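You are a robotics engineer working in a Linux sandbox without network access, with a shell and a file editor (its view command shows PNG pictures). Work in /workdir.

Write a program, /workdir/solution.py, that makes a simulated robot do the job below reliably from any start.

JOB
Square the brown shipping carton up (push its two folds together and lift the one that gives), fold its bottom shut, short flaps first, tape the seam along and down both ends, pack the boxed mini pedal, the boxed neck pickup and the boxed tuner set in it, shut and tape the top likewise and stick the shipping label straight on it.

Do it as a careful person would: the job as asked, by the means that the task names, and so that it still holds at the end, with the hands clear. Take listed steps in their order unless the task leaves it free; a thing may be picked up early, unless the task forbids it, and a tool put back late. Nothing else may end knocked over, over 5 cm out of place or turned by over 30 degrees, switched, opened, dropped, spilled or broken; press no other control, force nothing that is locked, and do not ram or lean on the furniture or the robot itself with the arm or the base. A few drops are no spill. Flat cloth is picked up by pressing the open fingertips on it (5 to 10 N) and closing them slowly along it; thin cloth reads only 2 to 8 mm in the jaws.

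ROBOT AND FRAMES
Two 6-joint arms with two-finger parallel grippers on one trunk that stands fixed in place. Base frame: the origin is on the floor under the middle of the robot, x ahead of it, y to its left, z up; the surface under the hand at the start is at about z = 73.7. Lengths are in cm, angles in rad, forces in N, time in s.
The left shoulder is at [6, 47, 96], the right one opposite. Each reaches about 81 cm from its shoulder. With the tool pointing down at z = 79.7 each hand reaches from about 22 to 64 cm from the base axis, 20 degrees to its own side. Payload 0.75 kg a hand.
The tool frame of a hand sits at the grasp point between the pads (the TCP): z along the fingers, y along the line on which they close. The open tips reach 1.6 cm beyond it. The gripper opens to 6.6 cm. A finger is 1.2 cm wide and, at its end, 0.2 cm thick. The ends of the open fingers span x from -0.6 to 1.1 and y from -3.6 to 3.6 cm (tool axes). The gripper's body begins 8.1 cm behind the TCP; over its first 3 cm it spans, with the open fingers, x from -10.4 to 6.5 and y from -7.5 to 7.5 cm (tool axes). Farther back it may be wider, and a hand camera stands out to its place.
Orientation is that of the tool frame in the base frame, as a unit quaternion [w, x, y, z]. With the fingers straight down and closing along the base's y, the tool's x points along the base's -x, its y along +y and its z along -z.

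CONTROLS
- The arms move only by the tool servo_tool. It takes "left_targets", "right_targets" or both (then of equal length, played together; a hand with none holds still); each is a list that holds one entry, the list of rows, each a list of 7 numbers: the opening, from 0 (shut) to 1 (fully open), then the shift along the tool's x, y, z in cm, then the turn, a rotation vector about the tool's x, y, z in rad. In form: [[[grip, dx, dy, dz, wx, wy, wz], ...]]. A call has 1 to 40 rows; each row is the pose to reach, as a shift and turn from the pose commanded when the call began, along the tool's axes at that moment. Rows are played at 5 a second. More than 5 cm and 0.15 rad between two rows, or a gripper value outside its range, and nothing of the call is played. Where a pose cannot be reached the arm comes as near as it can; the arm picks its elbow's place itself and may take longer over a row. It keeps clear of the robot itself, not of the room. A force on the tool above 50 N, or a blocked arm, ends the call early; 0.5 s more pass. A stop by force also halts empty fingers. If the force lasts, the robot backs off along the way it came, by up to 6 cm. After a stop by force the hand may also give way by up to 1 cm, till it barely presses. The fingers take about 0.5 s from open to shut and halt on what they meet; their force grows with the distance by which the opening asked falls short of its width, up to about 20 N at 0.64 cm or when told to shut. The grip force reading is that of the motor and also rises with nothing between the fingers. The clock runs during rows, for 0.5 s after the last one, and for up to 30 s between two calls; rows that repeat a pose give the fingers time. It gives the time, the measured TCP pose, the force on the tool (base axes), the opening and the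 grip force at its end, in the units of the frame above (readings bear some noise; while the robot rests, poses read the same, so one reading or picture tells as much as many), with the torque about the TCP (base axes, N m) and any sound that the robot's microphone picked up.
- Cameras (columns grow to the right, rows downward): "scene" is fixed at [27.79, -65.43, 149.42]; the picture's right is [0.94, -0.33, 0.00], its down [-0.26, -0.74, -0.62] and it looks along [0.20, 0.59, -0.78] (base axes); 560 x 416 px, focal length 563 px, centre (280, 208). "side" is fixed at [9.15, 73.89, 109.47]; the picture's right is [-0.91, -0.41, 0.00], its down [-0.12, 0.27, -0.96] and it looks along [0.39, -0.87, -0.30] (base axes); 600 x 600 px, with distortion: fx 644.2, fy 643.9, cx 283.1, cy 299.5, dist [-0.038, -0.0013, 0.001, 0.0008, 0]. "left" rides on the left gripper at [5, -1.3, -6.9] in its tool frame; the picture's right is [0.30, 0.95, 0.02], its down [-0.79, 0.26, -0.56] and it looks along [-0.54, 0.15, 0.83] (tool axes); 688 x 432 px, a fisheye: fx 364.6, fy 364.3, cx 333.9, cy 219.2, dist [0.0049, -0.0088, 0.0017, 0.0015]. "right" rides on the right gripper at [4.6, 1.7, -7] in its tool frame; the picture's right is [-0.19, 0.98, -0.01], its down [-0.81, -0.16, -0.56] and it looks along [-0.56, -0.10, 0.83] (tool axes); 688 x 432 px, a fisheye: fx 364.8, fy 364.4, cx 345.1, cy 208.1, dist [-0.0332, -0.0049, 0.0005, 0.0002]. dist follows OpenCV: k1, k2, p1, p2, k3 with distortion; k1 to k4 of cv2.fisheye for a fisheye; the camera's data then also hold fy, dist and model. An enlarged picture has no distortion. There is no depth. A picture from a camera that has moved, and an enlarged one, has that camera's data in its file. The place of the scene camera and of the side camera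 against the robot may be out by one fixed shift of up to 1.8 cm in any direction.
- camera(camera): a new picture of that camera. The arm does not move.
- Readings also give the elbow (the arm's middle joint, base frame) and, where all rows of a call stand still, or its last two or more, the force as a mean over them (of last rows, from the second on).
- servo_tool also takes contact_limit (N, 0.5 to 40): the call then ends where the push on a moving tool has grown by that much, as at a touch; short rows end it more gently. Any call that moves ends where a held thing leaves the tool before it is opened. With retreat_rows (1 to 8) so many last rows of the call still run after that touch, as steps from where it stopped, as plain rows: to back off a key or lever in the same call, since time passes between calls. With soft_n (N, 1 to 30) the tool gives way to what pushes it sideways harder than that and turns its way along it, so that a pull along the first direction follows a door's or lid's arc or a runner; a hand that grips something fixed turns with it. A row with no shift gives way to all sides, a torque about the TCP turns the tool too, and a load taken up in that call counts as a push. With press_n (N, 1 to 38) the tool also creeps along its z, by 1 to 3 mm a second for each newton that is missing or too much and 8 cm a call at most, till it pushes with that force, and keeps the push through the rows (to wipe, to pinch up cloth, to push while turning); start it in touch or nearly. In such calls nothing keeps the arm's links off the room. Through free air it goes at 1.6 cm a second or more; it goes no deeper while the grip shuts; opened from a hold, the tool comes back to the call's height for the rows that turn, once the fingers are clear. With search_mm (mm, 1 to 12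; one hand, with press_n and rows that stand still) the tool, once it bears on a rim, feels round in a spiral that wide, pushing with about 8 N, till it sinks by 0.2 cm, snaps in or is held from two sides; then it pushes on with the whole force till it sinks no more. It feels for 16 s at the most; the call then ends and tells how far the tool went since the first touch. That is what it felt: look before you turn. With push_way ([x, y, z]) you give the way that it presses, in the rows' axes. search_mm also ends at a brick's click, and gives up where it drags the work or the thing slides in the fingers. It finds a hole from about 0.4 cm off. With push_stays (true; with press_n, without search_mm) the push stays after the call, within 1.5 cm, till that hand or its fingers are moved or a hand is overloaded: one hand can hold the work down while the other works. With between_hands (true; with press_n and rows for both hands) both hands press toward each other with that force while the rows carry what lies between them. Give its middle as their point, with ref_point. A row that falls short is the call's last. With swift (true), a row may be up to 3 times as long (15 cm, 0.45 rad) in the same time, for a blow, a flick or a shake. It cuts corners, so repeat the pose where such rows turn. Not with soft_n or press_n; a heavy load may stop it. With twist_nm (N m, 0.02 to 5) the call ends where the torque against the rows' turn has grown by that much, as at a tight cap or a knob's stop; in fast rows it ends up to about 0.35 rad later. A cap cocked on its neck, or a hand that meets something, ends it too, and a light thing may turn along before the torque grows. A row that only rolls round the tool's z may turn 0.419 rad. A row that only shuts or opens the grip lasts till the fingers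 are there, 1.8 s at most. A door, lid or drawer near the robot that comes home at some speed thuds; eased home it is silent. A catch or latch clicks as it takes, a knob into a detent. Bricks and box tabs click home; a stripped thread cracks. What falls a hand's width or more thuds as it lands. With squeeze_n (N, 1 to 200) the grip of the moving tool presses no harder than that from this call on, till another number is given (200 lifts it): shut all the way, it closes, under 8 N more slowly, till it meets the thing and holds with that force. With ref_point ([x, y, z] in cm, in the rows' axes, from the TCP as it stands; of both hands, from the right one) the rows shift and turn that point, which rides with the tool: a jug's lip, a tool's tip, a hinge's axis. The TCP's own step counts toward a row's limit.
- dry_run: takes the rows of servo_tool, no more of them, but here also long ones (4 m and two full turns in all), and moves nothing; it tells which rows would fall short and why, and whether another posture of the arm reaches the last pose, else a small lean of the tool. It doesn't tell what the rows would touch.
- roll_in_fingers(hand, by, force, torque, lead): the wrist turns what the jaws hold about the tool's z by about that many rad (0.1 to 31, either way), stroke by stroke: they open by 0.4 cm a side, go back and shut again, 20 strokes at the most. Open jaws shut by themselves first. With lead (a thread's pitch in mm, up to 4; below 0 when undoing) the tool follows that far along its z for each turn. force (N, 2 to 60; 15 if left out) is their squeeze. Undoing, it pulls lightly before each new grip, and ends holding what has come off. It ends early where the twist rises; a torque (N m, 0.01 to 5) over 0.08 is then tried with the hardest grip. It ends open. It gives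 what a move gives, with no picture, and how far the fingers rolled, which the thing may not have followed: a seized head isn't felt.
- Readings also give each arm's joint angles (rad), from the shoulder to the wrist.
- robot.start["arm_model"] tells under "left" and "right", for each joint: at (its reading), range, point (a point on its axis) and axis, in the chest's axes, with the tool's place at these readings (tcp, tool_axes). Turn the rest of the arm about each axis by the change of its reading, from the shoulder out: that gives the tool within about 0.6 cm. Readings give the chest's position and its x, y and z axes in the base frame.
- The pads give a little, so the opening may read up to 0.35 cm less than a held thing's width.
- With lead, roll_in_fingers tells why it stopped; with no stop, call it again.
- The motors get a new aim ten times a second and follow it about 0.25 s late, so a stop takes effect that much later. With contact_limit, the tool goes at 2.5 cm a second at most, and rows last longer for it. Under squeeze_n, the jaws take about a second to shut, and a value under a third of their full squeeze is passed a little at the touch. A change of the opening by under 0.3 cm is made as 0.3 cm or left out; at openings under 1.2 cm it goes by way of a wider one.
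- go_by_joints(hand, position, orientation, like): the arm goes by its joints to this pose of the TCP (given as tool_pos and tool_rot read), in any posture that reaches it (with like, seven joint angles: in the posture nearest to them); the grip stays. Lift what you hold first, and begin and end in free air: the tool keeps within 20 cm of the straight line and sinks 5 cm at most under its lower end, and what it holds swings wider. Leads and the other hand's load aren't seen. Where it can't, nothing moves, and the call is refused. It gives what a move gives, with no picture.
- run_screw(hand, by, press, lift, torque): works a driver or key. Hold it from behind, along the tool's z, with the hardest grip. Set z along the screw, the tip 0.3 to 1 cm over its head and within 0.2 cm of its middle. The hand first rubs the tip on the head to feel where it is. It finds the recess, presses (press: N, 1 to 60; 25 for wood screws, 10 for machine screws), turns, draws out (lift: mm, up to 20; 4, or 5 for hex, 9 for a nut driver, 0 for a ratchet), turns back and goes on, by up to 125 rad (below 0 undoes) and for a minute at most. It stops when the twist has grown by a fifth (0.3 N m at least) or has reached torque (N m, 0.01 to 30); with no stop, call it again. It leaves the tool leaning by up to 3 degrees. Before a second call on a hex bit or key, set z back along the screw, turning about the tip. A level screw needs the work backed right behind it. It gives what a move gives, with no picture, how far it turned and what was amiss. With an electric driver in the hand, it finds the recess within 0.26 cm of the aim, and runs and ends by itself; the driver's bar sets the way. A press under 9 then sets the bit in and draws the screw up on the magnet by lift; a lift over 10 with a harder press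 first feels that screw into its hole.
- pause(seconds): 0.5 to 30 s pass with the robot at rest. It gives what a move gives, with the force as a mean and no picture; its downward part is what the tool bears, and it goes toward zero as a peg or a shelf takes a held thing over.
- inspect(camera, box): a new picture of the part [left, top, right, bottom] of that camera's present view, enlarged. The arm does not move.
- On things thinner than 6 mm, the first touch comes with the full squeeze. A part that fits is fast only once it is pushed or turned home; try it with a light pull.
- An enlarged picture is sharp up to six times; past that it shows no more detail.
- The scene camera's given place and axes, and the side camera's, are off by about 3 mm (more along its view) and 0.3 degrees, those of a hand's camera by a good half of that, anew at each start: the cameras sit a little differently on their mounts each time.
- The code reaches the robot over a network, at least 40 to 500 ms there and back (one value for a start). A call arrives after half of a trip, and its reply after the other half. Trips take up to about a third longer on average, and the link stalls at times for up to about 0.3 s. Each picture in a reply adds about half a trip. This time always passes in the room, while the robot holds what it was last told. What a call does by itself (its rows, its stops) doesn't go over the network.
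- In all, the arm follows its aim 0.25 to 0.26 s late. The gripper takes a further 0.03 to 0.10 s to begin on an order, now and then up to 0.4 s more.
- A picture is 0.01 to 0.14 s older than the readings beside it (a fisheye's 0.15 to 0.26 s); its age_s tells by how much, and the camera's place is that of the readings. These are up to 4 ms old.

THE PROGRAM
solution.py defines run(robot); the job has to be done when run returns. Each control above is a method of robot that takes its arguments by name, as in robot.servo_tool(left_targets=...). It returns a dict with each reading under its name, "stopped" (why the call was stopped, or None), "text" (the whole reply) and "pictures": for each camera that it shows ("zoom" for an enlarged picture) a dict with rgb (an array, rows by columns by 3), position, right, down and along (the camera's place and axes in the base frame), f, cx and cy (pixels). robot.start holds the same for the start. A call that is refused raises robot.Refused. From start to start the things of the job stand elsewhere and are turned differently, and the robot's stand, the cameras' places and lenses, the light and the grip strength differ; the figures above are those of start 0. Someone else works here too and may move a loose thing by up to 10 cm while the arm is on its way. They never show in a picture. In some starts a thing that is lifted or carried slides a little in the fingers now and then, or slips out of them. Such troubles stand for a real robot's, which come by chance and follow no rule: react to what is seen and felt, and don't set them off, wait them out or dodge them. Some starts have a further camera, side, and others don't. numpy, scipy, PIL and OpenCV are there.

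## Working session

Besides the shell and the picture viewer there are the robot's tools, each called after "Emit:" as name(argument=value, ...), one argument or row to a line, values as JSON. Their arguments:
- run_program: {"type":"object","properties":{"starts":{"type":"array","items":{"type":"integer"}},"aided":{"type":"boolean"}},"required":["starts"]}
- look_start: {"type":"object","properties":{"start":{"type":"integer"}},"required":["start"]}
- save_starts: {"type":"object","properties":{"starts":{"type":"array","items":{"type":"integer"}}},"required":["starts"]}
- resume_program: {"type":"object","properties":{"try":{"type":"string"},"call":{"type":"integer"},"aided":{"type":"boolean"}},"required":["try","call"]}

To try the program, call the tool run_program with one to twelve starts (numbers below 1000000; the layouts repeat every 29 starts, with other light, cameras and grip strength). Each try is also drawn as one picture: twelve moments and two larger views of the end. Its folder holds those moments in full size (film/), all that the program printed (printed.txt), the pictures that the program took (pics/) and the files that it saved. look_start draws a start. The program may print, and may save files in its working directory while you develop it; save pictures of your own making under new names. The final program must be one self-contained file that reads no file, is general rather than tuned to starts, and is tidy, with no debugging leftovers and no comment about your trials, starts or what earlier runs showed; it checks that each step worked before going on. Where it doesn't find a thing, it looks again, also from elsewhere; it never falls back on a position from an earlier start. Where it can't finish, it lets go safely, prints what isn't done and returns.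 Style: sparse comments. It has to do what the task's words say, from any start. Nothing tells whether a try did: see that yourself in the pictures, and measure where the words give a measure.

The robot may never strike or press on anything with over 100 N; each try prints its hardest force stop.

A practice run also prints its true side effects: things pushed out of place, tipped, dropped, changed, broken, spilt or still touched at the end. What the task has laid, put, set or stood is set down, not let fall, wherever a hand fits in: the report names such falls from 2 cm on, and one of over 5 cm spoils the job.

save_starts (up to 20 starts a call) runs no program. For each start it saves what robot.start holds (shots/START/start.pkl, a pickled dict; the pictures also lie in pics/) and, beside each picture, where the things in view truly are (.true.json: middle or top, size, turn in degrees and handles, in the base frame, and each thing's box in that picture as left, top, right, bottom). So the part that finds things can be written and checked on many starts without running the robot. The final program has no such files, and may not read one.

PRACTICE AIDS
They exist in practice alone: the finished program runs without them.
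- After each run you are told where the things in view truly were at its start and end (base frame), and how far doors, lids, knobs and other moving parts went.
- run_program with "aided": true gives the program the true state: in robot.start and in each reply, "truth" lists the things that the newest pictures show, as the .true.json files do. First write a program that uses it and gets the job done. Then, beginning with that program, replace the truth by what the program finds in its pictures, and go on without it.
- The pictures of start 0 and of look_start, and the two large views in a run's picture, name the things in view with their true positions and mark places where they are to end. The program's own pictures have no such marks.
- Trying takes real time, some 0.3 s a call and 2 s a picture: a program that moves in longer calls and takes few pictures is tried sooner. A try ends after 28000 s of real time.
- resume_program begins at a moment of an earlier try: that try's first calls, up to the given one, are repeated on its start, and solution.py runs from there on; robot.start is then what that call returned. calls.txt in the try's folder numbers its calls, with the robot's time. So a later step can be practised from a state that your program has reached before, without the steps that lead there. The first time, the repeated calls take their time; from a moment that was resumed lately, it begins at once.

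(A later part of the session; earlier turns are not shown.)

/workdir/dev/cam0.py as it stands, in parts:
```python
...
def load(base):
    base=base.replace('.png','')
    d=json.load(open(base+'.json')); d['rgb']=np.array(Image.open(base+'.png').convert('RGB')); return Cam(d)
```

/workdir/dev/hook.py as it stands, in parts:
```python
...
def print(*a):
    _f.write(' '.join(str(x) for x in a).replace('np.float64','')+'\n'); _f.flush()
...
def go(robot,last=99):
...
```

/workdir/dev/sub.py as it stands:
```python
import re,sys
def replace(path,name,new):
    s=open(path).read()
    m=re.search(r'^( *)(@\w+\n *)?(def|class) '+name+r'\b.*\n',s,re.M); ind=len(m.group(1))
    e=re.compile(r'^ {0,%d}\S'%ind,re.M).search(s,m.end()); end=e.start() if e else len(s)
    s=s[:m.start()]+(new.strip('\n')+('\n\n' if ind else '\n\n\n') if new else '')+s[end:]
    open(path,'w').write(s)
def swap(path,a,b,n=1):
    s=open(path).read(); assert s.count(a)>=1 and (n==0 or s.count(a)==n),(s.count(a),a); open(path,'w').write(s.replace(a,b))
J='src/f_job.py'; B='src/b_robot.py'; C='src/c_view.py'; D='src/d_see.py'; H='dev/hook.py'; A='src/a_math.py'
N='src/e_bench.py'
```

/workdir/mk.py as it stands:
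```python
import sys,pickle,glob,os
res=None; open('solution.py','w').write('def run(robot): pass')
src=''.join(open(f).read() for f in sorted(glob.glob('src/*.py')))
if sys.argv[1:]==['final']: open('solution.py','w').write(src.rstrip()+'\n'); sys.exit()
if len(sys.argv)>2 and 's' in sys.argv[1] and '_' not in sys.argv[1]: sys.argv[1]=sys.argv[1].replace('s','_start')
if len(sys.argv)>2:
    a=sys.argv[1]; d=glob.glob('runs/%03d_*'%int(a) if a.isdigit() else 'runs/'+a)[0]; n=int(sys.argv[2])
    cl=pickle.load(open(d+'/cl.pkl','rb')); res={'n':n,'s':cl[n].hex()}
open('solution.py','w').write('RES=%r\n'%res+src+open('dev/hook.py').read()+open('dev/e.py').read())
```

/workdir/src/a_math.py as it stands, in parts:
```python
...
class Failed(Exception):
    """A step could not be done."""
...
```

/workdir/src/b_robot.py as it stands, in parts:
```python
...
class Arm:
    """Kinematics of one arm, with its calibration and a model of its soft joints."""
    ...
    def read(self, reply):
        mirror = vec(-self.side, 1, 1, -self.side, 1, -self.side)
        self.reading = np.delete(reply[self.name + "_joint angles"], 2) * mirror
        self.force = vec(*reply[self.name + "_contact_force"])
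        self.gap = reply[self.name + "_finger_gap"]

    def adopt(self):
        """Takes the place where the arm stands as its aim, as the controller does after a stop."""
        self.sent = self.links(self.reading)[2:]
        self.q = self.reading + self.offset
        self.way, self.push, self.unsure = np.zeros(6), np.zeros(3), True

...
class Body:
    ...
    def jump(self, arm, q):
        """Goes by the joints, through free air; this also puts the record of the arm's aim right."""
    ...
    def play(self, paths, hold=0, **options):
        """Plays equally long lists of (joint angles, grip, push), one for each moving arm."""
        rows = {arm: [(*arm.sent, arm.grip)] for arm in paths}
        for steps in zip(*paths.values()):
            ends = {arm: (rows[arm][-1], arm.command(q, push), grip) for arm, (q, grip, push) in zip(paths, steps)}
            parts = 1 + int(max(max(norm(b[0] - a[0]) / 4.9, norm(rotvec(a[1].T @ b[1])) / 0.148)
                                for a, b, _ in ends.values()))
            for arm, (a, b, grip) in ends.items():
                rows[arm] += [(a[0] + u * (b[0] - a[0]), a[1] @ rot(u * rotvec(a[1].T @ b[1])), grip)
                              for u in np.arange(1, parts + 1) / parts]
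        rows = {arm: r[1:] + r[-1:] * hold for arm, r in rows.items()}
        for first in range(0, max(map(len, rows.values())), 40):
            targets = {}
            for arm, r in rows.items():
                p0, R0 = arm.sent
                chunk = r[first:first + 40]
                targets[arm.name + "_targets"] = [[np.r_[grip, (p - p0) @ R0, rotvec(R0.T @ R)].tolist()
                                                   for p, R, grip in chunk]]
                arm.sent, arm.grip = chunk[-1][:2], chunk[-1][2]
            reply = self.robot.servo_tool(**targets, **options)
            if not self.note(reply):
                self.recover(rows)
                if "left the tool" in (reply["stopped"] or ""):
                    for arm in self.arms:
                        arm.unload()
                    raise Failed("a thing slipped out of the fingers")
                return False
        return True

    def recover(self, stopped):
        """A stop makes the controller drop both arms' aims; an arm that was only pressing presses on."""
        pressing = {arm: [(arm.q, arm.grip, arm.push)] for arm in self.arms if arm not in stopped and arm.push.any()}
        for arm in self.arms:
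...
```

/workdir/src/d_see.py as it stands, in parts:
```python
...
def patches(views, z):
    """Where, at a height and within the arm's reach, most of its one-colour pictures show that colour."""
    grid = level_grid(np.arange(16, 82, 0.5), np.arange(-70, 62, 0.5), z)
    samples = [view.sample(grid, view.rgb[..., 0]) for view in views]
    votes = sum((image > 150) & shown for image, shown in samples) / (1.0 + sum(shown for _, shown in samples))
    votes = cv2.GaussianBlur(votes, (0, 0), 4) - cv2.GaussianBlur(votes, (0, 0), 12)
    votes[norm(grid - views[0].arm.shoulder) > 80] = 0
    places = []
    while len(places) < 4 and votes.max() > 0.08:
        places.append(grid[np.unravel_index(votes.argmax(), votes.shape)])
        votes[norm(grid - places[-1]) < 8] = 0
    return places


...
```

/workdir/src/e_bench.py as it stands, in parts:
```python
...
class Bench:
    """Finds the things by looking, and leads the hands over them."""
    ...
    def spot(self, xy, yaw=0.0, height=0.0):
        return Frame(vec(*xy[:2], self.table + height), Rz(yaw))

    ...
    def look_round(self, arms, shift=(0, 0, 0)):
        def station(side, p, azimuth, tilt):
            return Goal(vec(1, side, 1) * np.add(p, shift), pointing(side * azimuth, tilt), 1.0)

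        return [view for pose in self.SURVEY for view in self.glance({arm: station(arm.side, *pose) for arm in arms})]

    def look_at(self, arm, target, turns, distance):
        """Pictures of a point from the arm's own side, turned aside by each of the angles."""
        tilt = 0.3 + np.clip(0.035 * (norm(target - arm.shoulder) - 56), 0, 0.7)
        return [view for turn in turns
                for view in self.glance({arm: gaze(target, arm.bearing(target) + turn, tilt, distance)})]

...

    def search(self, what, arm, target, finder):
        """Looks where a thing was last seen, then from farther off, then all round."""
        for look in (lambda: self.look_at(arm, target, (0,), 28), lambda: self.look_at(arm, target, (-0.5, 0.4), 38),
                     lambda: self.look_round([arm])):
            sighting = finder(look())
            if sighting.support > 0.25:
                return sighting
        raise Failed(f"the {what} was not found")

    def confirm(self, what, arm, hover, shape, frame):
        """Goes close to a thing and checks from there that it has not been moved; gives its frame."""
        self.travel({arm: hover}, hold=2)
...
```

```bash
cd /workdir && python3 - <<'E'
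exec(open('dev/sub.py').read())
swap(D,'while len(places) < 4','while len(places) < 6')
swap(B,'''                    raise Failed("a thing slipped out of the fingers")
                return False
        return True
''','''                    raise Failed("a thing slipped out of the fingers")
                return False
        for arm in paths:
            if arm.unsure and not arm.push.any():
                self.jump(arm, arm.q)
        return True
''')
swap(B,'''"""Takes the place where the arm stands as its aim, as the controller does after a stop."""''','''"""Takes the place where the arm stands as its aim, which is about what the controller does after a stop."""''')
replace(N,'search','''
    def search(self, what, arm, target, finder):
        """Looks where a thing was last seen, then from farther off, then all round."""
        for look, enough in ((lambda: self.look_at(arm, target, (0,), 28), 0.3),
                             (lambda: self.look_at(arm, target, (-0.5, 0.4), 38), 0.25),
                             (lambda: self.look_round([arm]), 0.25)):
            sighting = finder(look())
            if sighting.support > enough:
                return sighting
        raise Failed(f"the {what} was not found")
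''')
E
sed -n 330,913p src/f_job.py
```

```text
            return {self.left: self.poke(self.left, flat, 13.3, z), self.right: self.poke(self.right, flat, -30.3, z)}

        self.floor = dict.fromkeys(self.arms, 0.0)
        self.travel(beside(2))
        felt = self.feel(beside(0.7))
        if max(abs(z - self.table) for z in felt.values()) > 0.65:
            return False
        for (arm, z), extra in zip(felt.items(), nudge):
            self.floor[arm] = z - self.table - 0.06 - 0.6 * abs(arm.aim.R[2, 0]) + extra
        wanted = self.folds(flat, 2)
        for gain in np.linspace(0.8, 0.5, 7):
            self.follow([self.folds(flat, 2, slack=1.2), self.folds(flat, 2, slack=0.3), self.folds(flat, 2, 3)], 2.5)
            errors = {arm: wanted[arm].p[2] - arm.now.p[2] for arm in self.arms}
            if max(map(abs, errors.values())) < 0.08:
                break
            self.move(self.folds(flat, 2, slack=1.0), 2.5)
            self.floor = {arm: self.floor[arm] + np.clip(gain * errors[arm], -0.3, 0.3) for arm in self.arms}
        return abs(self.span() - 41.35) < 0.7

    def span(self):
        return norm(self.left.tip - self.right.tip)

    def open_tube(self):
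        """Pushes the two folds together and lifts the right one; gives the carton's frame."""
        for nudge in ((0, 0), (-0.08, 0.08), (0.06, 0.1), (0, -0.1), (-0.1, 0), (0.1, 0), (0, 0.18), (0, 0)):
            flat, place = self.see_flat(), self.opening_place()
            if norm(flat.p - place.p) + 15 * abs(flat.yaw - place.yaw) > 3:
                self.drag(flat, place)
                flat = self.see_flat()
            if self.seat_on_folds(flat, nudge):
                self.follow([self.folds(self.between(flat, place, u), 2, 5) for u in np.linspace(0, 1, 4)], 6.0)
                self.carton, flat, most = place, place, 640 / (place.p[0] - 6 + 29 * abs(place.yaw))
                steps = ((9, 7), (9, 13), (11, most), (20, 9), (35, 6))
                if (all(self.move(self.folds(flat, *step), 3.5) and self.span() > 38.6 for step in steps)
                        and self.span() < 40.2):
                    return flat
                self.follow([self.folds(flat, 6, 4), self.folds(flat, 2, 3)], 5.0)
            self.move(self.folds(flat, 2, slack=1.5), 4.0)
        raise Failed("the carton would not open")

    def erect(self):
        """Opens the carton and bends the tube past square, so that it stays when it springs back."""
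        flat = self.open_tube()
        home = self.spot((36, max(self.gun.world(GUN_OUTLINE)[:, 1].max() + 17, -17)))
        self.follow([self.folds(flat, angle, 6) for angle in (45, 55)]
                    + [self.folds(home, angle, 6) for angle in (55, 68, 80, 93)], 6.0)

        def corner(angle, force):
            return self.poke(self.right, home, -LONG / 2 - SHORT * np.cos(rad(angle)),
                             BOARD + SHORT * np.sin(rad(angle)), (0, -force), 0.45)

        self.move({self.right: corner(96, 15)}, 4.0)
        self.move({self.left: [self.poke(self.left, home, y, z, tilt=0.76)
                               for y, z in ((12.7, 0.6), (15, 8), (28, 16))]}, 10.0)
        self.move({self.right: [corner(*step) for step in ((103, 14), (111, 12), (120, 10), (128, 9), (135, 9))]},
                  6.0, hold=25)
        self.move({self.right: [corner(angle, 5) for angle in (130, 118, 106, 95, 87)]}, 6.0)
        self.move({self.right: [self.poke(self.right, home, y, z, tilt=0.55)
                                for y, z in ((-13.5, 19.5), (-20, 24))]}, 8.0)
        self.carton, self.posture = home, LYING

    def square_up(self):
        def stands():
            self.see_carton((LYING, OPEN, 0), (INVERTED, OPEN, -PI / 2))
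            return self.posture == INVERTED

        self.achieve(self.erect)
        self.see_carton((LYING, OPEN, 0))
        self.achieve(self.stand_up, stands)

    # ------------------------------------------------------------ turning the carton

    def clasp(self, frame, roll, half, force=0.0):
        """Goals for two open hands that hold the carton between their fingertips, which grip only if set square."""
        tilt = PI / 2 - 0.12 * np.cos(roll)
        return self.both(lambda s: tip_at(frame.at(0, s * half, 0), frame.R @ Ry(roll) @ pointing(-s * PI / 2, tilt),
                                          0.6, -s * force * frame.R[:, 1]))

    def carry_carton(self, route, half):
        """Clasps the carton and takes it along a route of frames, midway between the hands, and rolls."""
        self.travel(self.clasp(*route[0], half + 3))
        self.follow([self.clasp(*route[0], half + gap, force) for gap, force in ((0.3, 0), (0, 7))], 6.0)
        for part, speed in ((route[1:-1], 8.0), (route[-1:], 4.0)):
            held = abs(self.span() - 2 * half) <= 1.2
            if not (held and self.follow([self.clasp(*step, half, 7) for step in part], speed)):
                raise Failed("the hands did not hold the carton")
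        self.move({arm: [Goal(push=NO_PUSH), Goal(arm.aim.p - 3 * arm.aim.R[:, 2])] for arm in self.arms}, 6.0)

    def tumble(self, start, end, half, rolls):
        """Gives the carton a quarter turn just above the bench."""
        route = []
        for u in np.linspace(0, 1, 7):
            height = (vec(start.p[2], end.p[2]) - self.table) @ vec(np.cos(u * PI / 2), np.sin(u * PI / 2))
            frame = self.between(start, end, u)
            route.append((self.spot(frame.p, frame.yaw, height + 1.8), np.interp(u, [0, 1], rolls)))
        self.carry_carton([(start, rolls[0]), *route, (end, rolls[1])], half)

    def stand_up(self):
        """Stands the lying tube on its top flaps."""
        self.tumble(self.spot(self.carton.p, self.carton.yaw, SIDE + 2),
                    self.spot(self.HOME + (2, 0), 0, FLAP + WALL / 2), END, (0, PI / 2))
        self.carton, self.posture, self.flaps = self.spot(self.HOME, -PI / 2), INVERTED, OPEN

    def quarter_turn(self):
        """Turns the carton from its top flaps onto an end, or from there onto its taped bottom."""
        if self.posture == INVERTED:
            self.tumble(self.spot(self.carton.p, self.carton.yaw, 15.7), self.spot(self.HOME - (4.2, 0), 0, END),
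                        SIDE, (PI / 2, 0))
            self.carton, self.posture, self.flaps = self.spot(self.HOME - (7.5, 0)), ON_END, OPEN
        else:
            self.tumble(self.spot(self.carton.at(9.45, 0, 0), self.carton.yaw, 14),
                        self.spot(self.HOME - (3, 0), 0, 9.45), SIDE, (PI / 2, 0))
            self.carton, self.posture = self.spot(self.HOME), UPRIGHT

    def turn_over(self):
        def upright():
            self.see_carton((INVERTED, SHUT, 0), (ON_END, OPEN, 0), (UPRIGHT, OPEN, 0))
            return self.posture == UPRIGHT

        self.achieve(self.quarter_turn, upright, tries=5)

    def swivel(self, target):
        """Pinches the upright long flap on the right and slides the carton to the target."""
        def pinch(u, rise, grip):
            frame = self.between(start, target, u)
            return Goal(frame.at(0, y, self.rim + rise), frame.R @ DOWN, grip, NO_PUSH)

        start, y = self.carton, -hinged(SIDE - BOARD / 2, np.clip(self.flaps[3], -20, 20), 6, 0)[0]
        self.travel({self.right: pinch(0, 12.5, 0.8)})
        self.move({self.right: pinch(0, 5.5, 0.8)}, 8.0)
        self.move({self.right: Goal(grip=0.0)}, hold=3, squeeze_n=200)
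        self.move({self.right: [pinch(u, 5.7, 0.0) for u in np.linspace(0, 1, 13)]}, 8.0)
        self.let_go(self.right, 7.5, 0.6)
        self.carton = target

    def slide(self, target):
        """Sets the open hands round two opposite corners of the carton and slides it to the target."""
        def fork(u, gap):
            frame = self.between(start, target, u)
            return self.both(lambda s: tip_at(frame.world(s * corner * vec(END + gap, SIDE + gap, 0) + height * UP),
                                              frame.R @ pointing(np.arctan2(*-s * corner[1::-1]), 0.5), 0.7))

        start, height = self.carton, min(self.rim - 1.7, FLAP + 1.7)
        corner = max((vec(x, y, 0) for x, y in product((-1, 1), repeat=2)),
                     key=lambda corner: self.between(start, target, 0.5).R @ corner @ (-1, 2, 0))
        self.travel(fork(0, 1.5))
        self.follow([fork(0, -1), *(fork(u, -1.9) for u in np.linspace(0, 1, 6)), fork(1, 1.5)], 6.0)
        self.carton = target

    def position(self, xy, yaw, tolerance=1.5):
        """Brings the standing carton near a place; it trails the hands, so they aim a little beyond."""
        def miss():
            return max(norm(self.carton.p - target.p), 14 * abs(wrap(self.carton.yaw - yaw)))

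        def shift():
            turned = max(abs(wrap(vec(yaw, self.carton.yaw) - self.TAPING_YAW)))
            corners_in_reach = self.posture == UPRIGHT and turned < 0.6
            aim = self.between(self.carton, target, 1 + 0.5 / miss())
            (self.slide if corners_in_reach or self.flaps[3] > 20 else self.swivel)(aim)

        def near():
            self.see_carton((self.posture, self.flaps, yaw))
            return miss() < tolerance + leeway.pop()

        target, leeway = self.spot(xy, yaw), [1.2, 0.6, 0.3, 0]
        if miss() > tolerance:
            self.achieve(shift, near, len(leeway))

    # ------------------------------------------------------------ flaps

    def crease(self, bend, angles, last):
        """Leads the hands through the angles, each pushing as hard as its flap needs; gives those that got through."""
        forces = dict.fromkeys(bend(0), 3.5)
        self.travel(bend(0, off=4))
        self.follow([bend(0), bend(2, 2)], 6.0)
        for goals in (bend(angle, 1.0) for angle in angles):
            for _ in range(4):
                self.move({arm: goals[arm]._replace(push=forces[arm] * goals[arm].push) for arm in forces}, 6.0)
                behind = {arm: arm.lag @ goals[arm].push for arm in forces}
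                forces = {arm: np.clip(force + 1.3 * behind[arm], 1.5, 9) for arm, force in forces.items()}
                if max(behind.values()) < 0.6:
                    break
            forces = {arm: force for arm, force in forces.items() if behind[arm] < 0.6}
            if not forces:
                return []
        self.move({arm: bend(*last)[arm] for arm in forces}, 6.0, hold=25)
        return list(forces)

    def fold_short_flaps(self):
        """Bends the short flaps far past level, since they spring back; square fingertips keep the carton square."""
        top = self.spot(self.carton.p, self.carton.yaw + PI / 2, self.rim - BOARD)

        def bend(angle, force=0.0, off=0.0):
            y, z = hinged(END - BOARD / 2 + off, angle, 6.3, np.interp(angle, [60, 90], [0.2, 0.5]))
            tilt = np.interp(angle, [0, 60, 125, 160], [PI / 2, 0.52, 0.5, 0.25])
            return self.both(lambda s: tip_at(top.at(0, s * y, z), top.R @ pointing(-s * PI / 2, tilt), 0.9,
                                              -force * top.R @ vec(0, s * np.cos(rad(angle)), np.sin(rad(angle)))))

        through = self.crease(bend, (15, 30, 45, 60, 78, 95, 110, 125, 140), (155, 4))
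        if through:
            self.move({arm: [bend(angle)[arm] for angle in (140, 125, 105, 85)] for arm in through}, 10.0)
        self.follow([bend(60), bend(30, off=2)], 10.0)

    def bend_long_flaps(self, folding, backing=()):
        """Each hand folds the long flap on its side, or backs that wall so that the carton does not slide."""
        def touch(side, angle, radius, force, off):
            y, z = hinged(SIDE - BOARD / 2 + off, angle, radius, np.interp(angle, [0, 90], [0.5, 0.9]))
            return tip_at(self.top.at(0, side * y, z - BOARD), self.top.R @ pointing(-side * PI / 2, 1.1), 0.5,
                          -force * self.top.R @ vec(0, side * np.cos(rad(angle)), np.sin(rad(angle))))

        def bend(angle, force=0.0, off=0.0):
            return {**{arm: touch(arm.side, angle, 6, force, off) for arm in folding},
                    **{arm: touch(arm.side, 0, -1.5, force, off) for arm in backing}}

        self.crease(bend, (15, 30, 45, 60, 75), (88, 4.5))
        self.move({arm: arm.now.above(self.top.p[2] + FLAP + 2) for arm in bend(0)}, 10.0)

    def tuck(self):
        """Folds the left flap while the right hand, astride its own, backs the wall and holds a short flap down."""
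        def astride(y, z):
            x = np.copysign(6.5, self.flaps[2] - self.flaps[0])
            return tip_at(self.top.at(x, y - SIDE, z), self.top.R @ DOWN, 0.55)

        self.travel({self.right: astride(0.7, FLAP + 2)})
        self.move({self.right: [astride(0.7, 3), astride(1.3, 2), astride(1.3, -1.1)]}, 6.0)
        self.bend_long_flaps([self.left])
        self.move({self.right: [astride(0.3, 1.5), astride(0.3, FLAP + 2)]}, 8.0)
        self.see_carton((self.posture, FOLDED, self.carton.yaw))

    def fold_long_flaps(self):
        if self.posture == UPRIGHT and min(self.flaps[::2]) < 84.5 and max(self.flaps[1::2]) < 20:
            self.tuck()
        self.bend_long_flaps(self.arms, [arm for arm in self.arms if arm.side * (self.flaps[1] - self.flaps[3]) > 20])

    def fold_shut(self):
        def short_flaps_down():
            self.see_carton((self.posture, HALF_SHUT, -PI / 2))
            less, more = sorted(self.flaps[::2])
            return less > 80 or (self.posture == UPRIGHT and less > 55 and more > 84)

        def long_flaps_down():
            self.see_carton((self.posture, FOLDED, self.carton.yaw))
            return min(self.flaps[1::2]) > enough.pop()

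        def fold():
            if max(self.flaps[1::2]) < 20:
                self.position(self.HOME, -PI / 2, 6)
                self.achieve(self.fold_short_flaps, short_flaps_down)
            self.position(self.HOME, self.TAPING_YAW)
            self.fold_long_flaps()

        enough = [33, 39, 42]
        self.achieve(fold, long_flaps_down, len(enough))

    # ------------------------------------------------------------ tape

    def gun_goal(self, attitude):
        """The goal for an attitude of the gun: its handle's place, its heading and its dip."""
        x, y, z, heading, dip = attitude
        R = Rz(heading) @ Ry(dip)
        return self.holding(Frame(vec(x, y, self.table + z) - R @ HANDLE, R), self.held_gun)

    def gun_route(self):
        """From where the gun lies to where it hangs; it is nose-heavy, so its nose stays low till it is steep."""
        def eased(attitude):
            goals = [self.gun_goal(attitude - vec(0, 0, 0, 0, less)) for less in np.arange(0, 0.8, 0.05)]
            return max(goals, key=lambda goal: min(0.15, self.right.ease(goal, 3)))

        x, y, _ = self.gun.world(HANDLE)
        rising = [(x, y, z, self.gun.yaw, dip) for z, dip in ((7, 0.33), (11, 0.55), (14.6, 0.8), (17.2, 1.05))]
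        swinging = np.linspace((x, y, 23, self.gun.yaw, 1.05), CARRIED, 7)
        return [eased(attitude) for attitude in (*rising, *swinging)]

    def gun_grasp(self, height):
        return tip_at(self.gun.world(HANDLE + (0.45, 0, height - 1.8)), self.gun.R @ pointing(0, 0.22), 0.7)
< truncated lines 276-286 >
...elf.travel({arm: pinch(0, 3, 0.7)})
        self.move({arm: [pinch(0, 0.4, 0.7), pinch(0, 0, 0.7, 5), Goal(grip=0.0)]}, 4.0, hold=4, squeeze_n=14)
        self.move({arm: [pinch(u, 0, 0.0, 5) for u in np.linspace(0, 1, 9)]}, 4.0)
        self.let_go(arm, 5, 0.7)
        self.gun = target

    def fetch_gun(self):
        """Finds the gun; one that lies out of reach or the wrong way round is slid back."""
        for slides_left in (2, 1, 0):
            self.see_gun()
            if self.right.ease(self.gun_grasp(0), 7) > -0.1 and abs(wrap(self.gun.yaw - self.gun_place.yaw)) < 1:
                return
            if slides_left:
                self.slide_gun_back()
        raise Failed("the tape gun's handle is out of reach")

    def grip_gun(self):
        """Takes the handle as deep as the bench lets the fingers go, so that the gun twists little between them."""
        arm, grasp = self.right, self.gun_grasp
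        self.fetch_gun()
        gun = self.confirm("tape gun", arm, grasp(7), GUN_SHAPE, self.gun)
        self.gun, trim = self.spot(gun.p, gun.yaw, 3.05), arm.lag * (1, 1, 0)
        self.move({arm: grasp(1.3).shifted(trim)}, 6.0)
        rise = self.feel({arm: grasp(0.7).shifted(trim)}, 2.8)[arm] - self.table - 0.25
        if rise > 1.3:
            raise Failed("a finger landed on the tape gun")
        self.gun = self.spot(gun.p, gun.yaw, 3.05 + rise)
        self.move({arm: [grasp(0.15).shifted(trim), Goal(grip=0.0)]}, 2.0, hold=4, squeeze_n=200)
        if abs(arm.gap - 1.8) > 0.7:
            self.let_go(arm, 8)
            raise Failed("the fingers missed the tape gun's handle")
        self.held_gun = Frame(np.zeros(3), Ry(0.33)).then(arm.now.frame.relative(self.gun))
        arm.weight, arm.balance, arm.origin = 4.0, vec(-8, 0, 1), grasp(0.2)
        arm.load = self.held_gun.world(GUN_SHAPE.lines[:, 0])

    def take_gun(self):
        """Lifts the gun by its handle, about which it may swing down a little."""
        arm, self.trim = self.right, np.zeros(3)
        self.grip_gun()
        self.move({arm: self.gun_route()}, 10.0)
        if arm.gap < 1:
            raise Failed("the tape gun slipped out of the fingers")
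        self.travel({arm: self.rolling(6, 9, 0)})
        self.see_held_gun(self.gun_views())
        shallow, twisted = self.held_gun.local(PAD)[2] > -1.3, self.held_gun.R[1, 1] < np.cos(0.2)
        if shallow or twisted or arm.ease(self.rolling(END + 2, 1.5, 0)) < -0.1:
            raise Failed("the tape gun has slid in the fingers")

    def put_gun_back(self):
        arm = self.right
        self.unflip(arm, self.gun_goal(CARRIED + (0, 0, self.rim - 7, 0, 0)))
        self.move({arm: [goal.shifted(2.7 * UP) for goal in self.gun_route()[::-1]]}, 10.0)
        self.move({arm: Goal(*arm.origin.frame)}, 6.0)
        self.let_go(arm, 10, 0.8)

    def gun_views(self, from_above=False):
        target = self.right.now.frame.then(self.held_gun).at(9, -3, 0)
        return [self.glance({self.left: gaze(target, self.left.bearing(target) + turn, tilt, 33)})[0]
                for turn, tilt in [(-0.65, 1.2), (0.1, 0.9)] + from_above * [(-0.65, 0.55)]]

    def see_held_gun(self, views):
        arm = self.right
        self.held_gun = self.see_held("tape gun", arm, views, GUN_SHAPE, self.held_gun, 0.08)
        arm.contact, arm.balance = self.held_gun.world(ROLLER), self.held_gun.at(2, 0, 0)

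    @property
    def top(self):
        return self.spot(self.carton.p, self.carton.yaw, self.rim + BOARD)

    def rolling(self, x, z, lean, force=(0, 0), sway=0.0):
        """The goal that has the gun's roller at x and z in the plane of the seam."""
        top = self.top
        R = top.R @ Rx(-sway) @ Ry(-lean) @ HANGING
        return self.holding(Frame(top.world(self.trim + (x, 0, z)) - R @ ROLLER, R), self.held_gun,
                            top.R @ vec(force[0], 0, force[1]))

    def roll(self, *steps, speed=4.0):
        """Leads the roller through the steps and trims away what the arm gives; tells where the roller seems to be."""
        arm, (x, z, *_), self.body.heard = self.right, steps[-1], ""
        if not self.move({arm: [self.rolling(*step) for step in steps]}, speed):
            raise Failed("the tape gun was held up")
        place = self.top.local(arm.now.frame.world(arm.contact))
        self.trim = np.clip(self.trim + 0.6 * ((x, 0, z) - place), -1.5, 1.5) * (0, 1, z < 0)
        return place

    def land(self, x, z, lean, force):
        self.trim = np.zeros(3)
        return self.roll((x, z, lean), (x, z, lean, force))

    def hold_carton(self, x, y, azimuth, tilt, grip):
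        R = self.top.R @ pointing(azimuth, tilt)
        self.travel({self.left: tip_at(self.top.at(x, y, 7), R, grip)})
        self.move({self.left: [tip_at(self.top.at(x, y, z), R, grip, -force * UP)
                               for z, force in ((1.0, 4), (0.8 * np.sin(tilt), 12))]}, 5.0)

    def release_carton(self):
        arm = self.left
        self.move({arm: [Goal(arm.aim.p + self.top.R @ way, push=NO_PUSH) for way in ((0, 0, 3), (0, 8, 7))]}, 10.0)

    def take_bearings(self, past_end):
        """The gun has play between the fingers; the left hand looks where it now is, and takes hold again."""
        self.release_carton()
        views = self.gun_views(from_above=past_end)
        self.see_held_gun(views)
        self.track_shut_carton(views)
        self.hold_carton(2, 0 if past_end else 4.5, -1.0, 0.55, 0.6)

    def flip_wrist(self, x):
        """Leans the gun on through the pose in which the wrist is straight, with the roller just above the seam."""
        def crook(angles):
            q = arm.solve(*self.rolling(x, z, angles[0], sway=angles[1]).frame)
            return q[4] * vec(np.cos(q[3]), np.sin(q[3]))

        arm, z = self.right, ROLLER_RADIUS + 0.7
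        lean, sway = least_squares(crook, [0.25, 0.0]).x
        self.roll((x, z, lean - 0.3), (x, z, lean - 0.25, (0, 0), sway), (x, z, lean - 0.15, (0, 0), sway))
        self.body.sweep(arm, arm.solve(*self.rolling(x, z, lean + 0.15, sway=sway).frame, bend=-1))
        self.roll((x, z, lean + 0.25, (0, 0), sway), (x, z, 0.6))

    def tape_far_end(self):
        """Presses the roller low on the far wall till tape is heard to leave the roll, and takes it up to the edge."""
        wall = END + ROLLER_RADIUS
        self.hold_carton(-3, 0, -0.3, 0.6, 1.0)
        self.track_shut_carton([self.look(self.left)])
        self.roll((END, 3.5, 0), (wall + 1.5, 1.5, 0), (wall + 1, -5.2, -0.1), speed=8.0)
        self.roll((wall - 0.3, -5.2, -0.1))
        for force in (4.5, 6, 7.5):
            self.roll((wall - 2.4, -3.7, -0.1, (-force, 0)))
            if "rip" in self.body.heard:
                break
        for z in (-2.5, -0.8):
            self.roll((wall - 2.4, z, -0.1, (-force - 0.7, 1)))
        self.roll((wall - 0.5, -0.8, -0.1))

    def mount_top(self):
        """Draws the strip over the far edge; a twisted gun's roller sinks past the edge or catches on it."""
        r = ROLLER_RADIUS
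        for x in END - vec(2.8, 4.2):
            self.roll((END + 0.8, r + 1.3, -0.1), (x, r + 1.3, -0.1))
            if self.land(x, r, -0.1, (0, -8))[2] > r - 0.8 and self.roll((x - 2.5, r, 0, (-1, -8)))[0] < x - 1:
                return
            self.roll((x + 2, r + 0.7, -0.1))
        raise Failed("the tape gun's roller did not get onto the top")

    def tape_seam(self):
        """Rolls along the seam; where no tape is heard to leave the roll, the gun has swung aside."""
        r = ROLLER_RADIUS
        self.roll((3.2, r, 0, (-1, -8)))
        self.hold_carton(6, 5, -1.3, 1.1, 0.4)
        for x in (-1, -7):
            self.roll((x, r, 0, (-1, -8)))
        self.flip_wrist(-7)
        for force in (6, 5, 8):
            self.take_bearings(past_end=False)
            self.roll((-6, r + 0.7, 0.6))
            self.land(-6, r, 0.6, (0, -force))
            self.roll((0.9 - END, r, 0.6, (-0.5, -force)))
            if "rip" in self.body.heard:
                return
            self.roll((0.9 - END, r + 1.5, 0.6), (-7, r + 1, 0.6))

    def tape_near_end(self):
        """Takes the strip over the edge and down the near wall; a first touch takes up the gun's play."""
        r, wall = ROLLER_RADIUS, END + ROLLER_RADIUS
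        self.roll((0.9 - END, r + 1, 0.6), (-END, r + 1, 1.1), (-wall - 0.7, r, 1.1), (-wall - 0.7, -0.6, 1.1))
        self.roll((1.5 - wall, -0.6, 1.1, (3.5, 0)))
        for force in (4.5, 5.5, 6.5):
            self.roll((0.5 - wall, -0.6, 1.1))
            self.take_bearings(past_end=True)
            self.roll((-wall - 0.5, -0.5, 1.1))
            self.land(1 - wall, -0.5, 1.1, (force, 0))
            for z in (-2.2, -4.3):
                self.roll((1 - wall, z, 1.1, (force, -1)))
            if "rip" in self.body.heard:
                return

    def cut_tape(self):
        """Tilts the gun till its blade snaps the strip."""
        wall = END + ROLLER_RADIUS
        for lean in (0.9, 0.8, 0.7, 0.6):
            self.roll((0.5 - wall, -4.2, lean, (6, 0)))
            if "snap" in self.body.heard and "rip" not in self.body.heard:
                break
        self.roll((-wall - 1, -3.5, 0.8), (-wall - 2, 4, 0.8))
        self.release_carton()
        self.move({self.left: Goal(self.left.aim.p + vec(0, 10, 4)), self.right: self.rolling(-12, 8, 0.7)})

    def taped(self):
        """Whether tape runs along the seam and down both ends."""
        views = self.see_carton((self.posture, SHUT, self.TAPING_YAW))
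        self.flaps = FOLDED
        if not tape_covers(views, self.top):
            return False
        far, near = (Frame(self.carton.at(x, 0, self.rim), self.carton.R) for x in (END, -END))
        legs = np.zeros(2)
        for turn, tilt in ((-0.1, 0), (0.05, -0.15), (0, 0.2)):
            if legs.min() < 3.3:
                views = self.glance({self.right: gaze(far.p - 4 * UP, 1.95 + turn, 0.9 + tilt, 26),
                                     self.left: gaze(near.p - 4 * UP, -0.9 - turn, 0.6 + tilt, 26)})
                legs = np.maximum(legs, [*map(tape_leg, views, (far, near))])
        return legs.min() >= 3.3

    def seal(self):
        def run_strip():
            self.position(self.HOME, self.TAPING_YAW)
            self.achieve(self.take_gun, tries=4)
            if not self.carton_unmoved(self.left):
                raise Failed("the carton has moved")
            self.tape_far_end()
            self.mount_top()
            self.tape_seam()
            self.tape_near_end()
            self.cut_tape()
            self.put_gun_back()

        self.achieve(run_strip, self.taped)

    # ------------------------------------------------------------ label

    def nip(self, label, x, z, grip=0.0, pitch=0.3):
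        """The goal for the left fingertips, one above the other, on the label's near end and aimed at its middle."""
        R, y = label.R @ pointing(self.nip_angle, PI / 2 - pitch, -PI / 2), min(-4.2 * np.tan(self.nip_angle), 2)
        return tip_at(label.at(-4.2, y, z) + x * unit(R[:, 2] * (1, 1, 0)), R, grip, tip=PAD)

    def take_label(self):
        """Draws the label off the feeder by the end that stands out."""
        def comfort(angle):
            self.nip_angle = angle
            taking = self.nip(self.label, 0, 0), self.nip(self.label, -4, 1)
            room = min(hand_room(goal, [(self.carton, vec(2 * END, 2 * SIDE, WALL + 1))]) for goal in taking)
            laying = [self.nip(self.label_place(turn), 0, 1, pitch=0.45) for turn in (-0.03, 0.08)]
            ease = min(*(arm.ease(goal, 8) for goal in taking), *map(arm.ease, laying))
            return min(0.15, 0.05 * room, ease) - 0.05 * abs(angle)

        arm = self.left
        self.see_label()
        self.nip_angle = max(np.arange(-0.8, 0.25, 0.05), key=comfort)
        self.confirm("label", arm, self.nip(self.label, -4, 4, 0.5), FEEDER_SHAPE, self.label)
        self.move({arm: [self.nip(self.label, x, z, 0.5) for x, z in ((-4, 1), (0, -0.2))]}, 5.0)
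        self.move({arm: Goal(grip=0.0)}, hold=4, squeeze_n=200)
        arm.load = arm.now.frame.local(LABEL_SHAPE.placed(self.label).points())
        self.move({arm: [self.nip(self.label, x, z) for x, z in ((-0.5, 2), (-1.8, 5), (-6, 13))]}, 6.0)

    def label_place(self, turn=0.0):
        return self.spot(self.carton.at(0, 4.1, 0), self.carton.yaw + turn, self.rim + BOARD / 2)

    def aim_label(self):
        """Holds the label over the carton; gives where to aim, allowing for its slip and its turn as it is laid."""
        if not self.carton_unmoved(self.right):
            self.see_carton((UPRIGHT, SHUT, self.TAPING_YAW), arms=[self.right])
        place = self.label_place()
        self.travel({self.left: self.nip(place, 1.2, 9)})
        views = [self.glance({self.right: gaze(place.at(0, 0, 4), azimuth, 0.8, 36)})[0] for azimuth in (1.6, 1.0)]
        held = self.nip(level(np.zeros(4)), 0, 0, pitch=0).frame.relative(level(np.zeros(4)))
        slip = self.see_held("label", self.left, views, drooping_label(), held, 0.05).relative(held)
        return place.then(level(vec(*slip.p[:2], 0, slip.yaw + 0.02)))

    def lay_label(self):
        """The left hand lays the label along the left top flap, and the right hand presses it on."""
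        def dab(x):
            R = place.R @ pointing(PI / 2, 0.45)
            return [tip_at(place.at(x, 0, z), R, 0.55, -force * UP)
                    for z, force in ((2.5, 0), (0.5, 0), (0.4, 6), (2.5, 0))]

        left, right = self.arms
        self.take_label()
        aim, place = self.aim_label(), self.label_place()
        self.move({left: [self.nip(aim, x, z, 0.0, pitch)
                          for x, z, pitch in ((1.2, 9, 0.3), (1.2, 4.5, 0.3), (0.5, 3, 0.35), (0.1, 1.2, 0.45))]}, 4.0)
        self.travel({right: dab(2.5)[0]})
        self.move({right: dab(2.5)[:3]}, 4.0)
        left.unload()
        self.move({left: self.nip(aim, 0.1, 1.8, 0.2, 0.45)}, 4.0, hold=2)
        self.move({left: [self.nip(aim, x, z, 0.2, 0.45) for x, z in ((-4, 2), (-10, 8))]}, 5.0)
        self.move({right: dab(2.5)[3:] + [goal for x in (-3.8, 0, 4.2) for goal in dab(x)]}, 6.0)
        self.let_go(right, 8)

    def stick_label(self):
        def labelled():
            views = self.see_carton((UPRIGHT, SHUT, self.TAPING_YAW))
            return find(views, LABEL_SHAPE, self.label_place(), 6, 0.1).support > 0.25

        self.achieve(self.lay_label, labelled)


def run(robot):
    job = Job(robot)
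    steps = job.steps()
    try:
        while steps:
            steps[0][1]()
            steps.pop(0)
    except (Failed, robot.Refused) as trouble:
        print(f"Gave up, because {trouble}. Not done:", ", ".join(name for name, _ in steps))
    for wind_up in [job.withdraw] * bool(steps) + [job.rest]:
        try:
            wind_up()
        except (Failed, robot.Refused) as trouble:
            print("The hands may not be clear:", trouble)
```

```bash
cd /workdir && sed -n 1,68p dev/hook.py; sed -n '/^def go/,$p' dev/hook.py | head -40; cat out.sh brief.sh; head -30 runs/171_start231/out.txt; python3 -c "
import pickle; print(sorted(pickle.load(open('runs/171_start231/cl.pkl','rb'))))"
```

```text
import pickle, zlib, time, builtins, traceback
np.set_printoptions(precision=2,suppress=True,linewidth=200)
_f=open('out.txt','w')
def print(*a):
    _f.write(' '.join(str(x) for x in a).replace('np.float64','')+'\n'); _f.flush()
T={}; MARKS={}
class Cnt:
    def __init__(s,r,n): s._r=r; s.n=n; s.Refused=r.Refused; s.start=r.start; s.last=r.start; s.heard=''; s.see(r.start)
    def see(s,r):
        for t in r.get('truth',[]): T[t['name'].replace('brown shipping carton ','')]=t
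    def __getattr__(s,k):
        f=getattr(s._r,k)
        def g(**kw):
            s.n+=1
            try: r=f(**kw)
            except s.Refused as e: print('  REFUSED',k,str(e)[:200]); raise
            s.see(r)
            if 'clock' in r and 'left_tool_pos' in r:
                s.last=r; s.heard+=' '.join(l for l in r['text'].split('\n') if l.startswith('heard'))
                extra=[l[:170] for l in r['text'].split('\n') if not l.startswith(('left_','right_','clock','chest','left joints','right joints','stops so far','hardest','stopped','heard: rip','heard: snap'))]
                if extra: print('  !',s.n,extra)
                if r['stopped']: print('  STOP',s.n,r['stopped'][15:85])
            return r
        return g
_between=Arm.between; _clip=[0]
def between(s,a,b,u,swing):
    if u==1:
        gp,gR=s.pose(s.limited(s.solve(b.p,b.R,s.bend))); d=norm(gp-b.p)+20*norm(rotvec(gR.T@b.R))
        if d>.3 and (b.grip!=1.0 or d>5) and _clip[0]!=ROB.n: _clip[0]=ROB.n; print('  CLIP',ROB.n,s.name,round(d,1),s.solve(b.p,b.R,s.bend))
        assert d<7 or b.grip==1.0
    return _between(s,a,b,u,swing)
Arm.between=between
class _P(pickle.Pickler):
    def persistent_id(s,o):
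        if o is ROB: return 'ROB'
        if isinstance(o,type) and globals().get(o.__name__) is o and o.__module__==Arm.__module__: return o.__name__
class _U(pickle.Unpickler):
    def persistent_load(s,k): return globals().get(k)
def dumps(o):
    import io; f=io.BytesIO(); _P(f).dump(o); return zlib.compress(f.getvalue(),1)
def loads(b):
    import io; return _U(io.BytesIO(zlib.decompress(b))).load()
def mark(job,tag=''):
    MARKS[ROB.n]=dumps((job,T)); pickle.dump(MARKS,open('cl.pkl','wb')); print('== mark',tag,ROB.n,'t',ROB.last.get('clock'))
def begin(robot):
    global ROB
    ROB=Cnt(robot,RES['n'] if RES else 0)
    if RES:
        job,t=loads(bytes.fromhex(RES['s'])); T.update({**t,**T}); return job
def ctruth(tag=''):
    c=T.get('brown shipping carton',{})
    print(tag,'carton',c.get('centre'),c.get('yaw'),c.get('tilt'),' '.join(''.join(w[0] for w in n.split())+'=%g'%round(t['now']) for n,t in sorted(T.items()) if abs(t.get('now',0))>1.9 and n not in('back wall','right wall')))
def ef(b): return ' '.join(f"{a.name[0]} lag={a.lag.round(1)} F={a.force.round()}" for a in b.arms)
def t_table(): return T['brown shipping carton']['foot_top_z'][0] if 'boxed mini pedal' not in T else T['boxed mini pedal']['foot_top_z'][0]
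def t_flat(z):
    c=T['brown shipping carton']; return Frame(vec(*c['centre'][:2],z),Rz(rad(c['yaw']+90)))
def t_stand(z):
    f,k,l,r=[vec(*T[n]['centre']) for n in('brown shipping carton','back wall','left wall','right wall')]
    return Frame(vec(*((f+k)/2)[:2],z),Rz(np.arctan2(*(r-l)[1::-1])))
def t_gun(ref):
    g=T['red tape gun']; c=vec(*g['centre']); u=unit(vec(-9.35,-1.8,0)); w=unit(vec(*g['handles'][0])-c)
    R=rot(np.arange(0,6.283,.003)[:,None]*w)@rot(unit(np.cross(u,w)+1e-9)*np.arccos(np.clip(u@w,-1,1)))
    e=(np.degrees(np.arccos(np.clip(R[:,2,2],-1,1)))-g['tilt'])**2+wrap(np.degrees(np.arctan2(R[:,1,0],R[:,0,0]))-g['yaw'],360)**2*(1-R[:,2,0]**2)+.002*np.degrees(norm(rotvec(R.transpose(0,2,1)@ref)))**2
    return Frame(c,R[e.argmin()])
DATA=[]
def record(j,kind,views):
    views=[copy(v) for v in views]
    for v in views: v.maps={}
def go(robot,last=99):
  try:
    j=begin(robot) or Job(ROB); k0=getattr(j,'k',0)
    for k,(name,f) in list(enumerate(j.steps()))[k0:last+1]: f(); j.k=k+1; mark(j,name)
    if last>9:
        print(' labelled',sup()); j.rest()
        if T: c=t_stand(j.table); c=j.spot(c.p,wrap(c.yaw,PI)); l=t_label(); print('label',c.local(l.p),round(np.degrees(l.yaw-c.yaw),1))
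  except Exception: print(traceback.format_exc()[-420:]); record(j,'fail',LAST[-4:])

@after(Job,'crease')
def _(j,r,*a): print(' crease',len(r)==2,[round(norm(a.push),1) for a in j.arms])
def tape_detail(j,top,s):
    h=ROB.heard; ROB.heard=''; a=j.right; n=a.now; j.look(a); g=t_gun(n.R@j.held_gun.R); c=t_stand(t_table()+j.rim+BOARD); c=Frame(c.p,Rz(top.yaw+wrap(c.yaw-top.yaw,PI)))
    R=c.R.T@g.R@(Rz(-PI/2)@Ry(PI/2)).T; ax=R[:,1]; sl=j.held_gun.relative(n.frame.relative(g)); e=' bottom flap' if j.posture==INVERTED else ' top flap'
    print(ROB.n,('%.1f %.1f %.2f'%s[:3]),*np.round(s[3] if len(s)>3 else ()).astype(int),'|',*top.local(n.frame.world(a.contact)).round(1),'|',*c.local(g.world(ROLLER)).round(1),'lean %.2f ax %d %d'%(np.arctan2(R[2,0],R[0,0]),*np.degrees(ax[[0,2]]).round()),'piv',*np.degrees(rotvec(sl.R)).round().astype(int),'c',*top.local(c.p)[:2].round(1),'r'*h.count('rip')+'S'*('snap' in h))
def taper(j):
    arm,top,r=j.right,j.spot(j.carton.p,j.carton.yaw,j.rim+BOARD),ROLLER_RADIUS
    def roll(*steps,speed=4.0):
        j.move({arm:[j.rolling(top,*s) for s in steps]},speed); tape_detail(j,top,steps[-1])
    def press(x,y,az,tilt,grip,f=11):
        R=top.R@pointing(az,tilt); j.travel({j.left:tip_at(top.at(x,y,7),R,grip)})
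        j.move({j.left:[tip_at(top.at(x,y,1.0),R,grip,-4*UP),tip_at(top.at(x,y,.8*np.sin(tilt)),R,grip,-f*UP)]},5.0)
    return arm,top,r,roll,press

@after(Job,'roll')
def _(j,r,*s): tape_report(j,j.top,s[-1])
@after(Bench,'track_shut_carton')
def _(j,r,V): print(' track',sup(1),T and j.carton.local(t_stand(j.table).p)[:2].round(1))

_play=Body.play; WATCH=[]
def play(s,*a,**k):
    r=_play(s,*a,**k)
    if WATCH and T: WATCH[-1]()
    return r
Body.play=play
def watch(name):
    def deco(g):
        f=getattr(Job,name)
        def w(j,*a,**k):
            WATCH.append(lambda:print(' w',name,ROB.n,*g(j,*a)))
#!/bin/bash
D=$(ls -d runs/* | tail -1); N=$(basename $D | cut -d_ -f1)
for d in runs/${N}_*; do echo "# $d"; cut -c1-${2:-170} $d/out.txt | head -${1:-45}; done
#!/bin/bash
N=${1:-$(basename $(ls -d runs/* | tail -1) | cut -d_ -f1)}
for d in runs/${N}_*; do echo "# $d $(grep '== mark' $d/out.txt | awk '{printf "%s ",$(NF-2)}')"; grep -vE '^(== mark| see| confirm| held|   roller|  edge|  table|stock True| crease True| tape$| tape | w | track|[0-9]+ )' $d/out.txt | cut -c1-150 | head -${2:-22}; done
stock True 0.78 0.47
  edge [18.  6. 73.] 0.0
  table -0.02 [-0.1 -0.   0.1] -0.2 [-0.2 -0.   0. ] -0.7 [-0.2  0.1 -0. ] 0.3 [-0.2  0.1 -0. ] 0.2
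== mark finding the things 27 t 33.3
 see 29 neck pickup [0.53, 0.24] [44. 12. 75.] -0.2 [-0.1  0.1 -0.1] 0.3
 confirm [0.56] [ 0.   0.  -0.1] -0.4
 held [0.55] [-0.2  0.1 -0.2] [-0.   -0.11  0.01]
 see 44 mini pedal [0.25, 0.25] [ 48. -46.  75.] 0.4 [ 18.5 -54.4  -0.5] -73.8
  CLIP 44 left 14.5 [-1.15  1.23  0.31 -0.    0.95  0.  ]
  CLIP 46 left 13.1 [-0.91  1.15  0.31 -0.45  1.21  0.8 ]
  ! 47 ['left hand out of reach, approached as far as the arm can: row 2 (row 2: the arm would meet the other arm; short by 0.6 cm and 0.035 rad)']
  REFUSED go_by_joints it found no way there; nothing moved
  REFUSED go_by_joints it found no way there; nothing moved
  CLIP 49 left 13.1 [-0.91  1.15  0.31 -0.45  1.21  0.8 ]
  ! 50 ['left hand out of reach, approached as far as the arm can: row 1 (row 1: the arm would meet the other arm; short by 3.6 cm and 0.087 rad)']
  REFUSED go_by_joints it found no way there; nothing moved
  REFUSED go_by_joints it found no way there; nothing moved
Setback: an arm was held up on its way
   at 52 [0.2, 0.19, 0.15] l lag=[0. 0. 0.] F=[ 4. -6. -6.] r lag=[0. 0. 0.] F=[-10.  -9.  -4.] [6.58, 6.6]
  CLIP 53 left 14.5 [-1.15  1.23  0.31 -0.    0.95  0.  ]
  CLIP 55 left 13.1 [-0.91  1.15  0.31 -0.45  1.21  0.8 ]
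  CLIP 57 left 10.8 [-1.35  1.15  0.31  0.38  1.15 -0.66]
 see 75 mini pedal [0.42, 0.26] [29.  8. 75.] -1.5 [-0.1 -0.1  0. ] -0.3
 confirm [0.47] [ 0.1 -0.3 -0.3] -0.5
 held [0.54] [0.2 0.1 0. ] [ 0.   -0.04  0.  ]
== mark making room 87 t 193.3
 see flat 91 [0.34] [ 34. -13.  73.] [-0.2  0.1  0. ] 0.1
 see flat 97 [0.36] [34. -6. 73.] [-0.2  0.1  0. ] 0.2
Setback: the fingers felt nothing
   at 108 [] l lag=[-0.6  1.4 -2.6] F=[-2.  3.  4.] r lag=[-0.7 -0.5 -0.8] F=[-12.  -4.  15.] [0.0, 0.0]
[27, 87]
```

```bash
cd /workdir && cat > dev/e.py <<'E'
Arm.unsure=False
_sb=Bench.see_box; _once=[1]
def sb(j,n):
    _sb(j,n)
    if n=='mini pedal' and _once: _once.pop(); j.boxes[n]=j.spot((48,-46),0.4,2.1)
Bench.see_box=sb
def run(robot): go(robot,2)
E
python3 mk.py 171s231 27
```

```text
(no output)
```

Emit:
resume_program(
  try="171_start231",
  call=27,
  aided=true,
)

```text
start 231: the simulator could not run this start; take another
```

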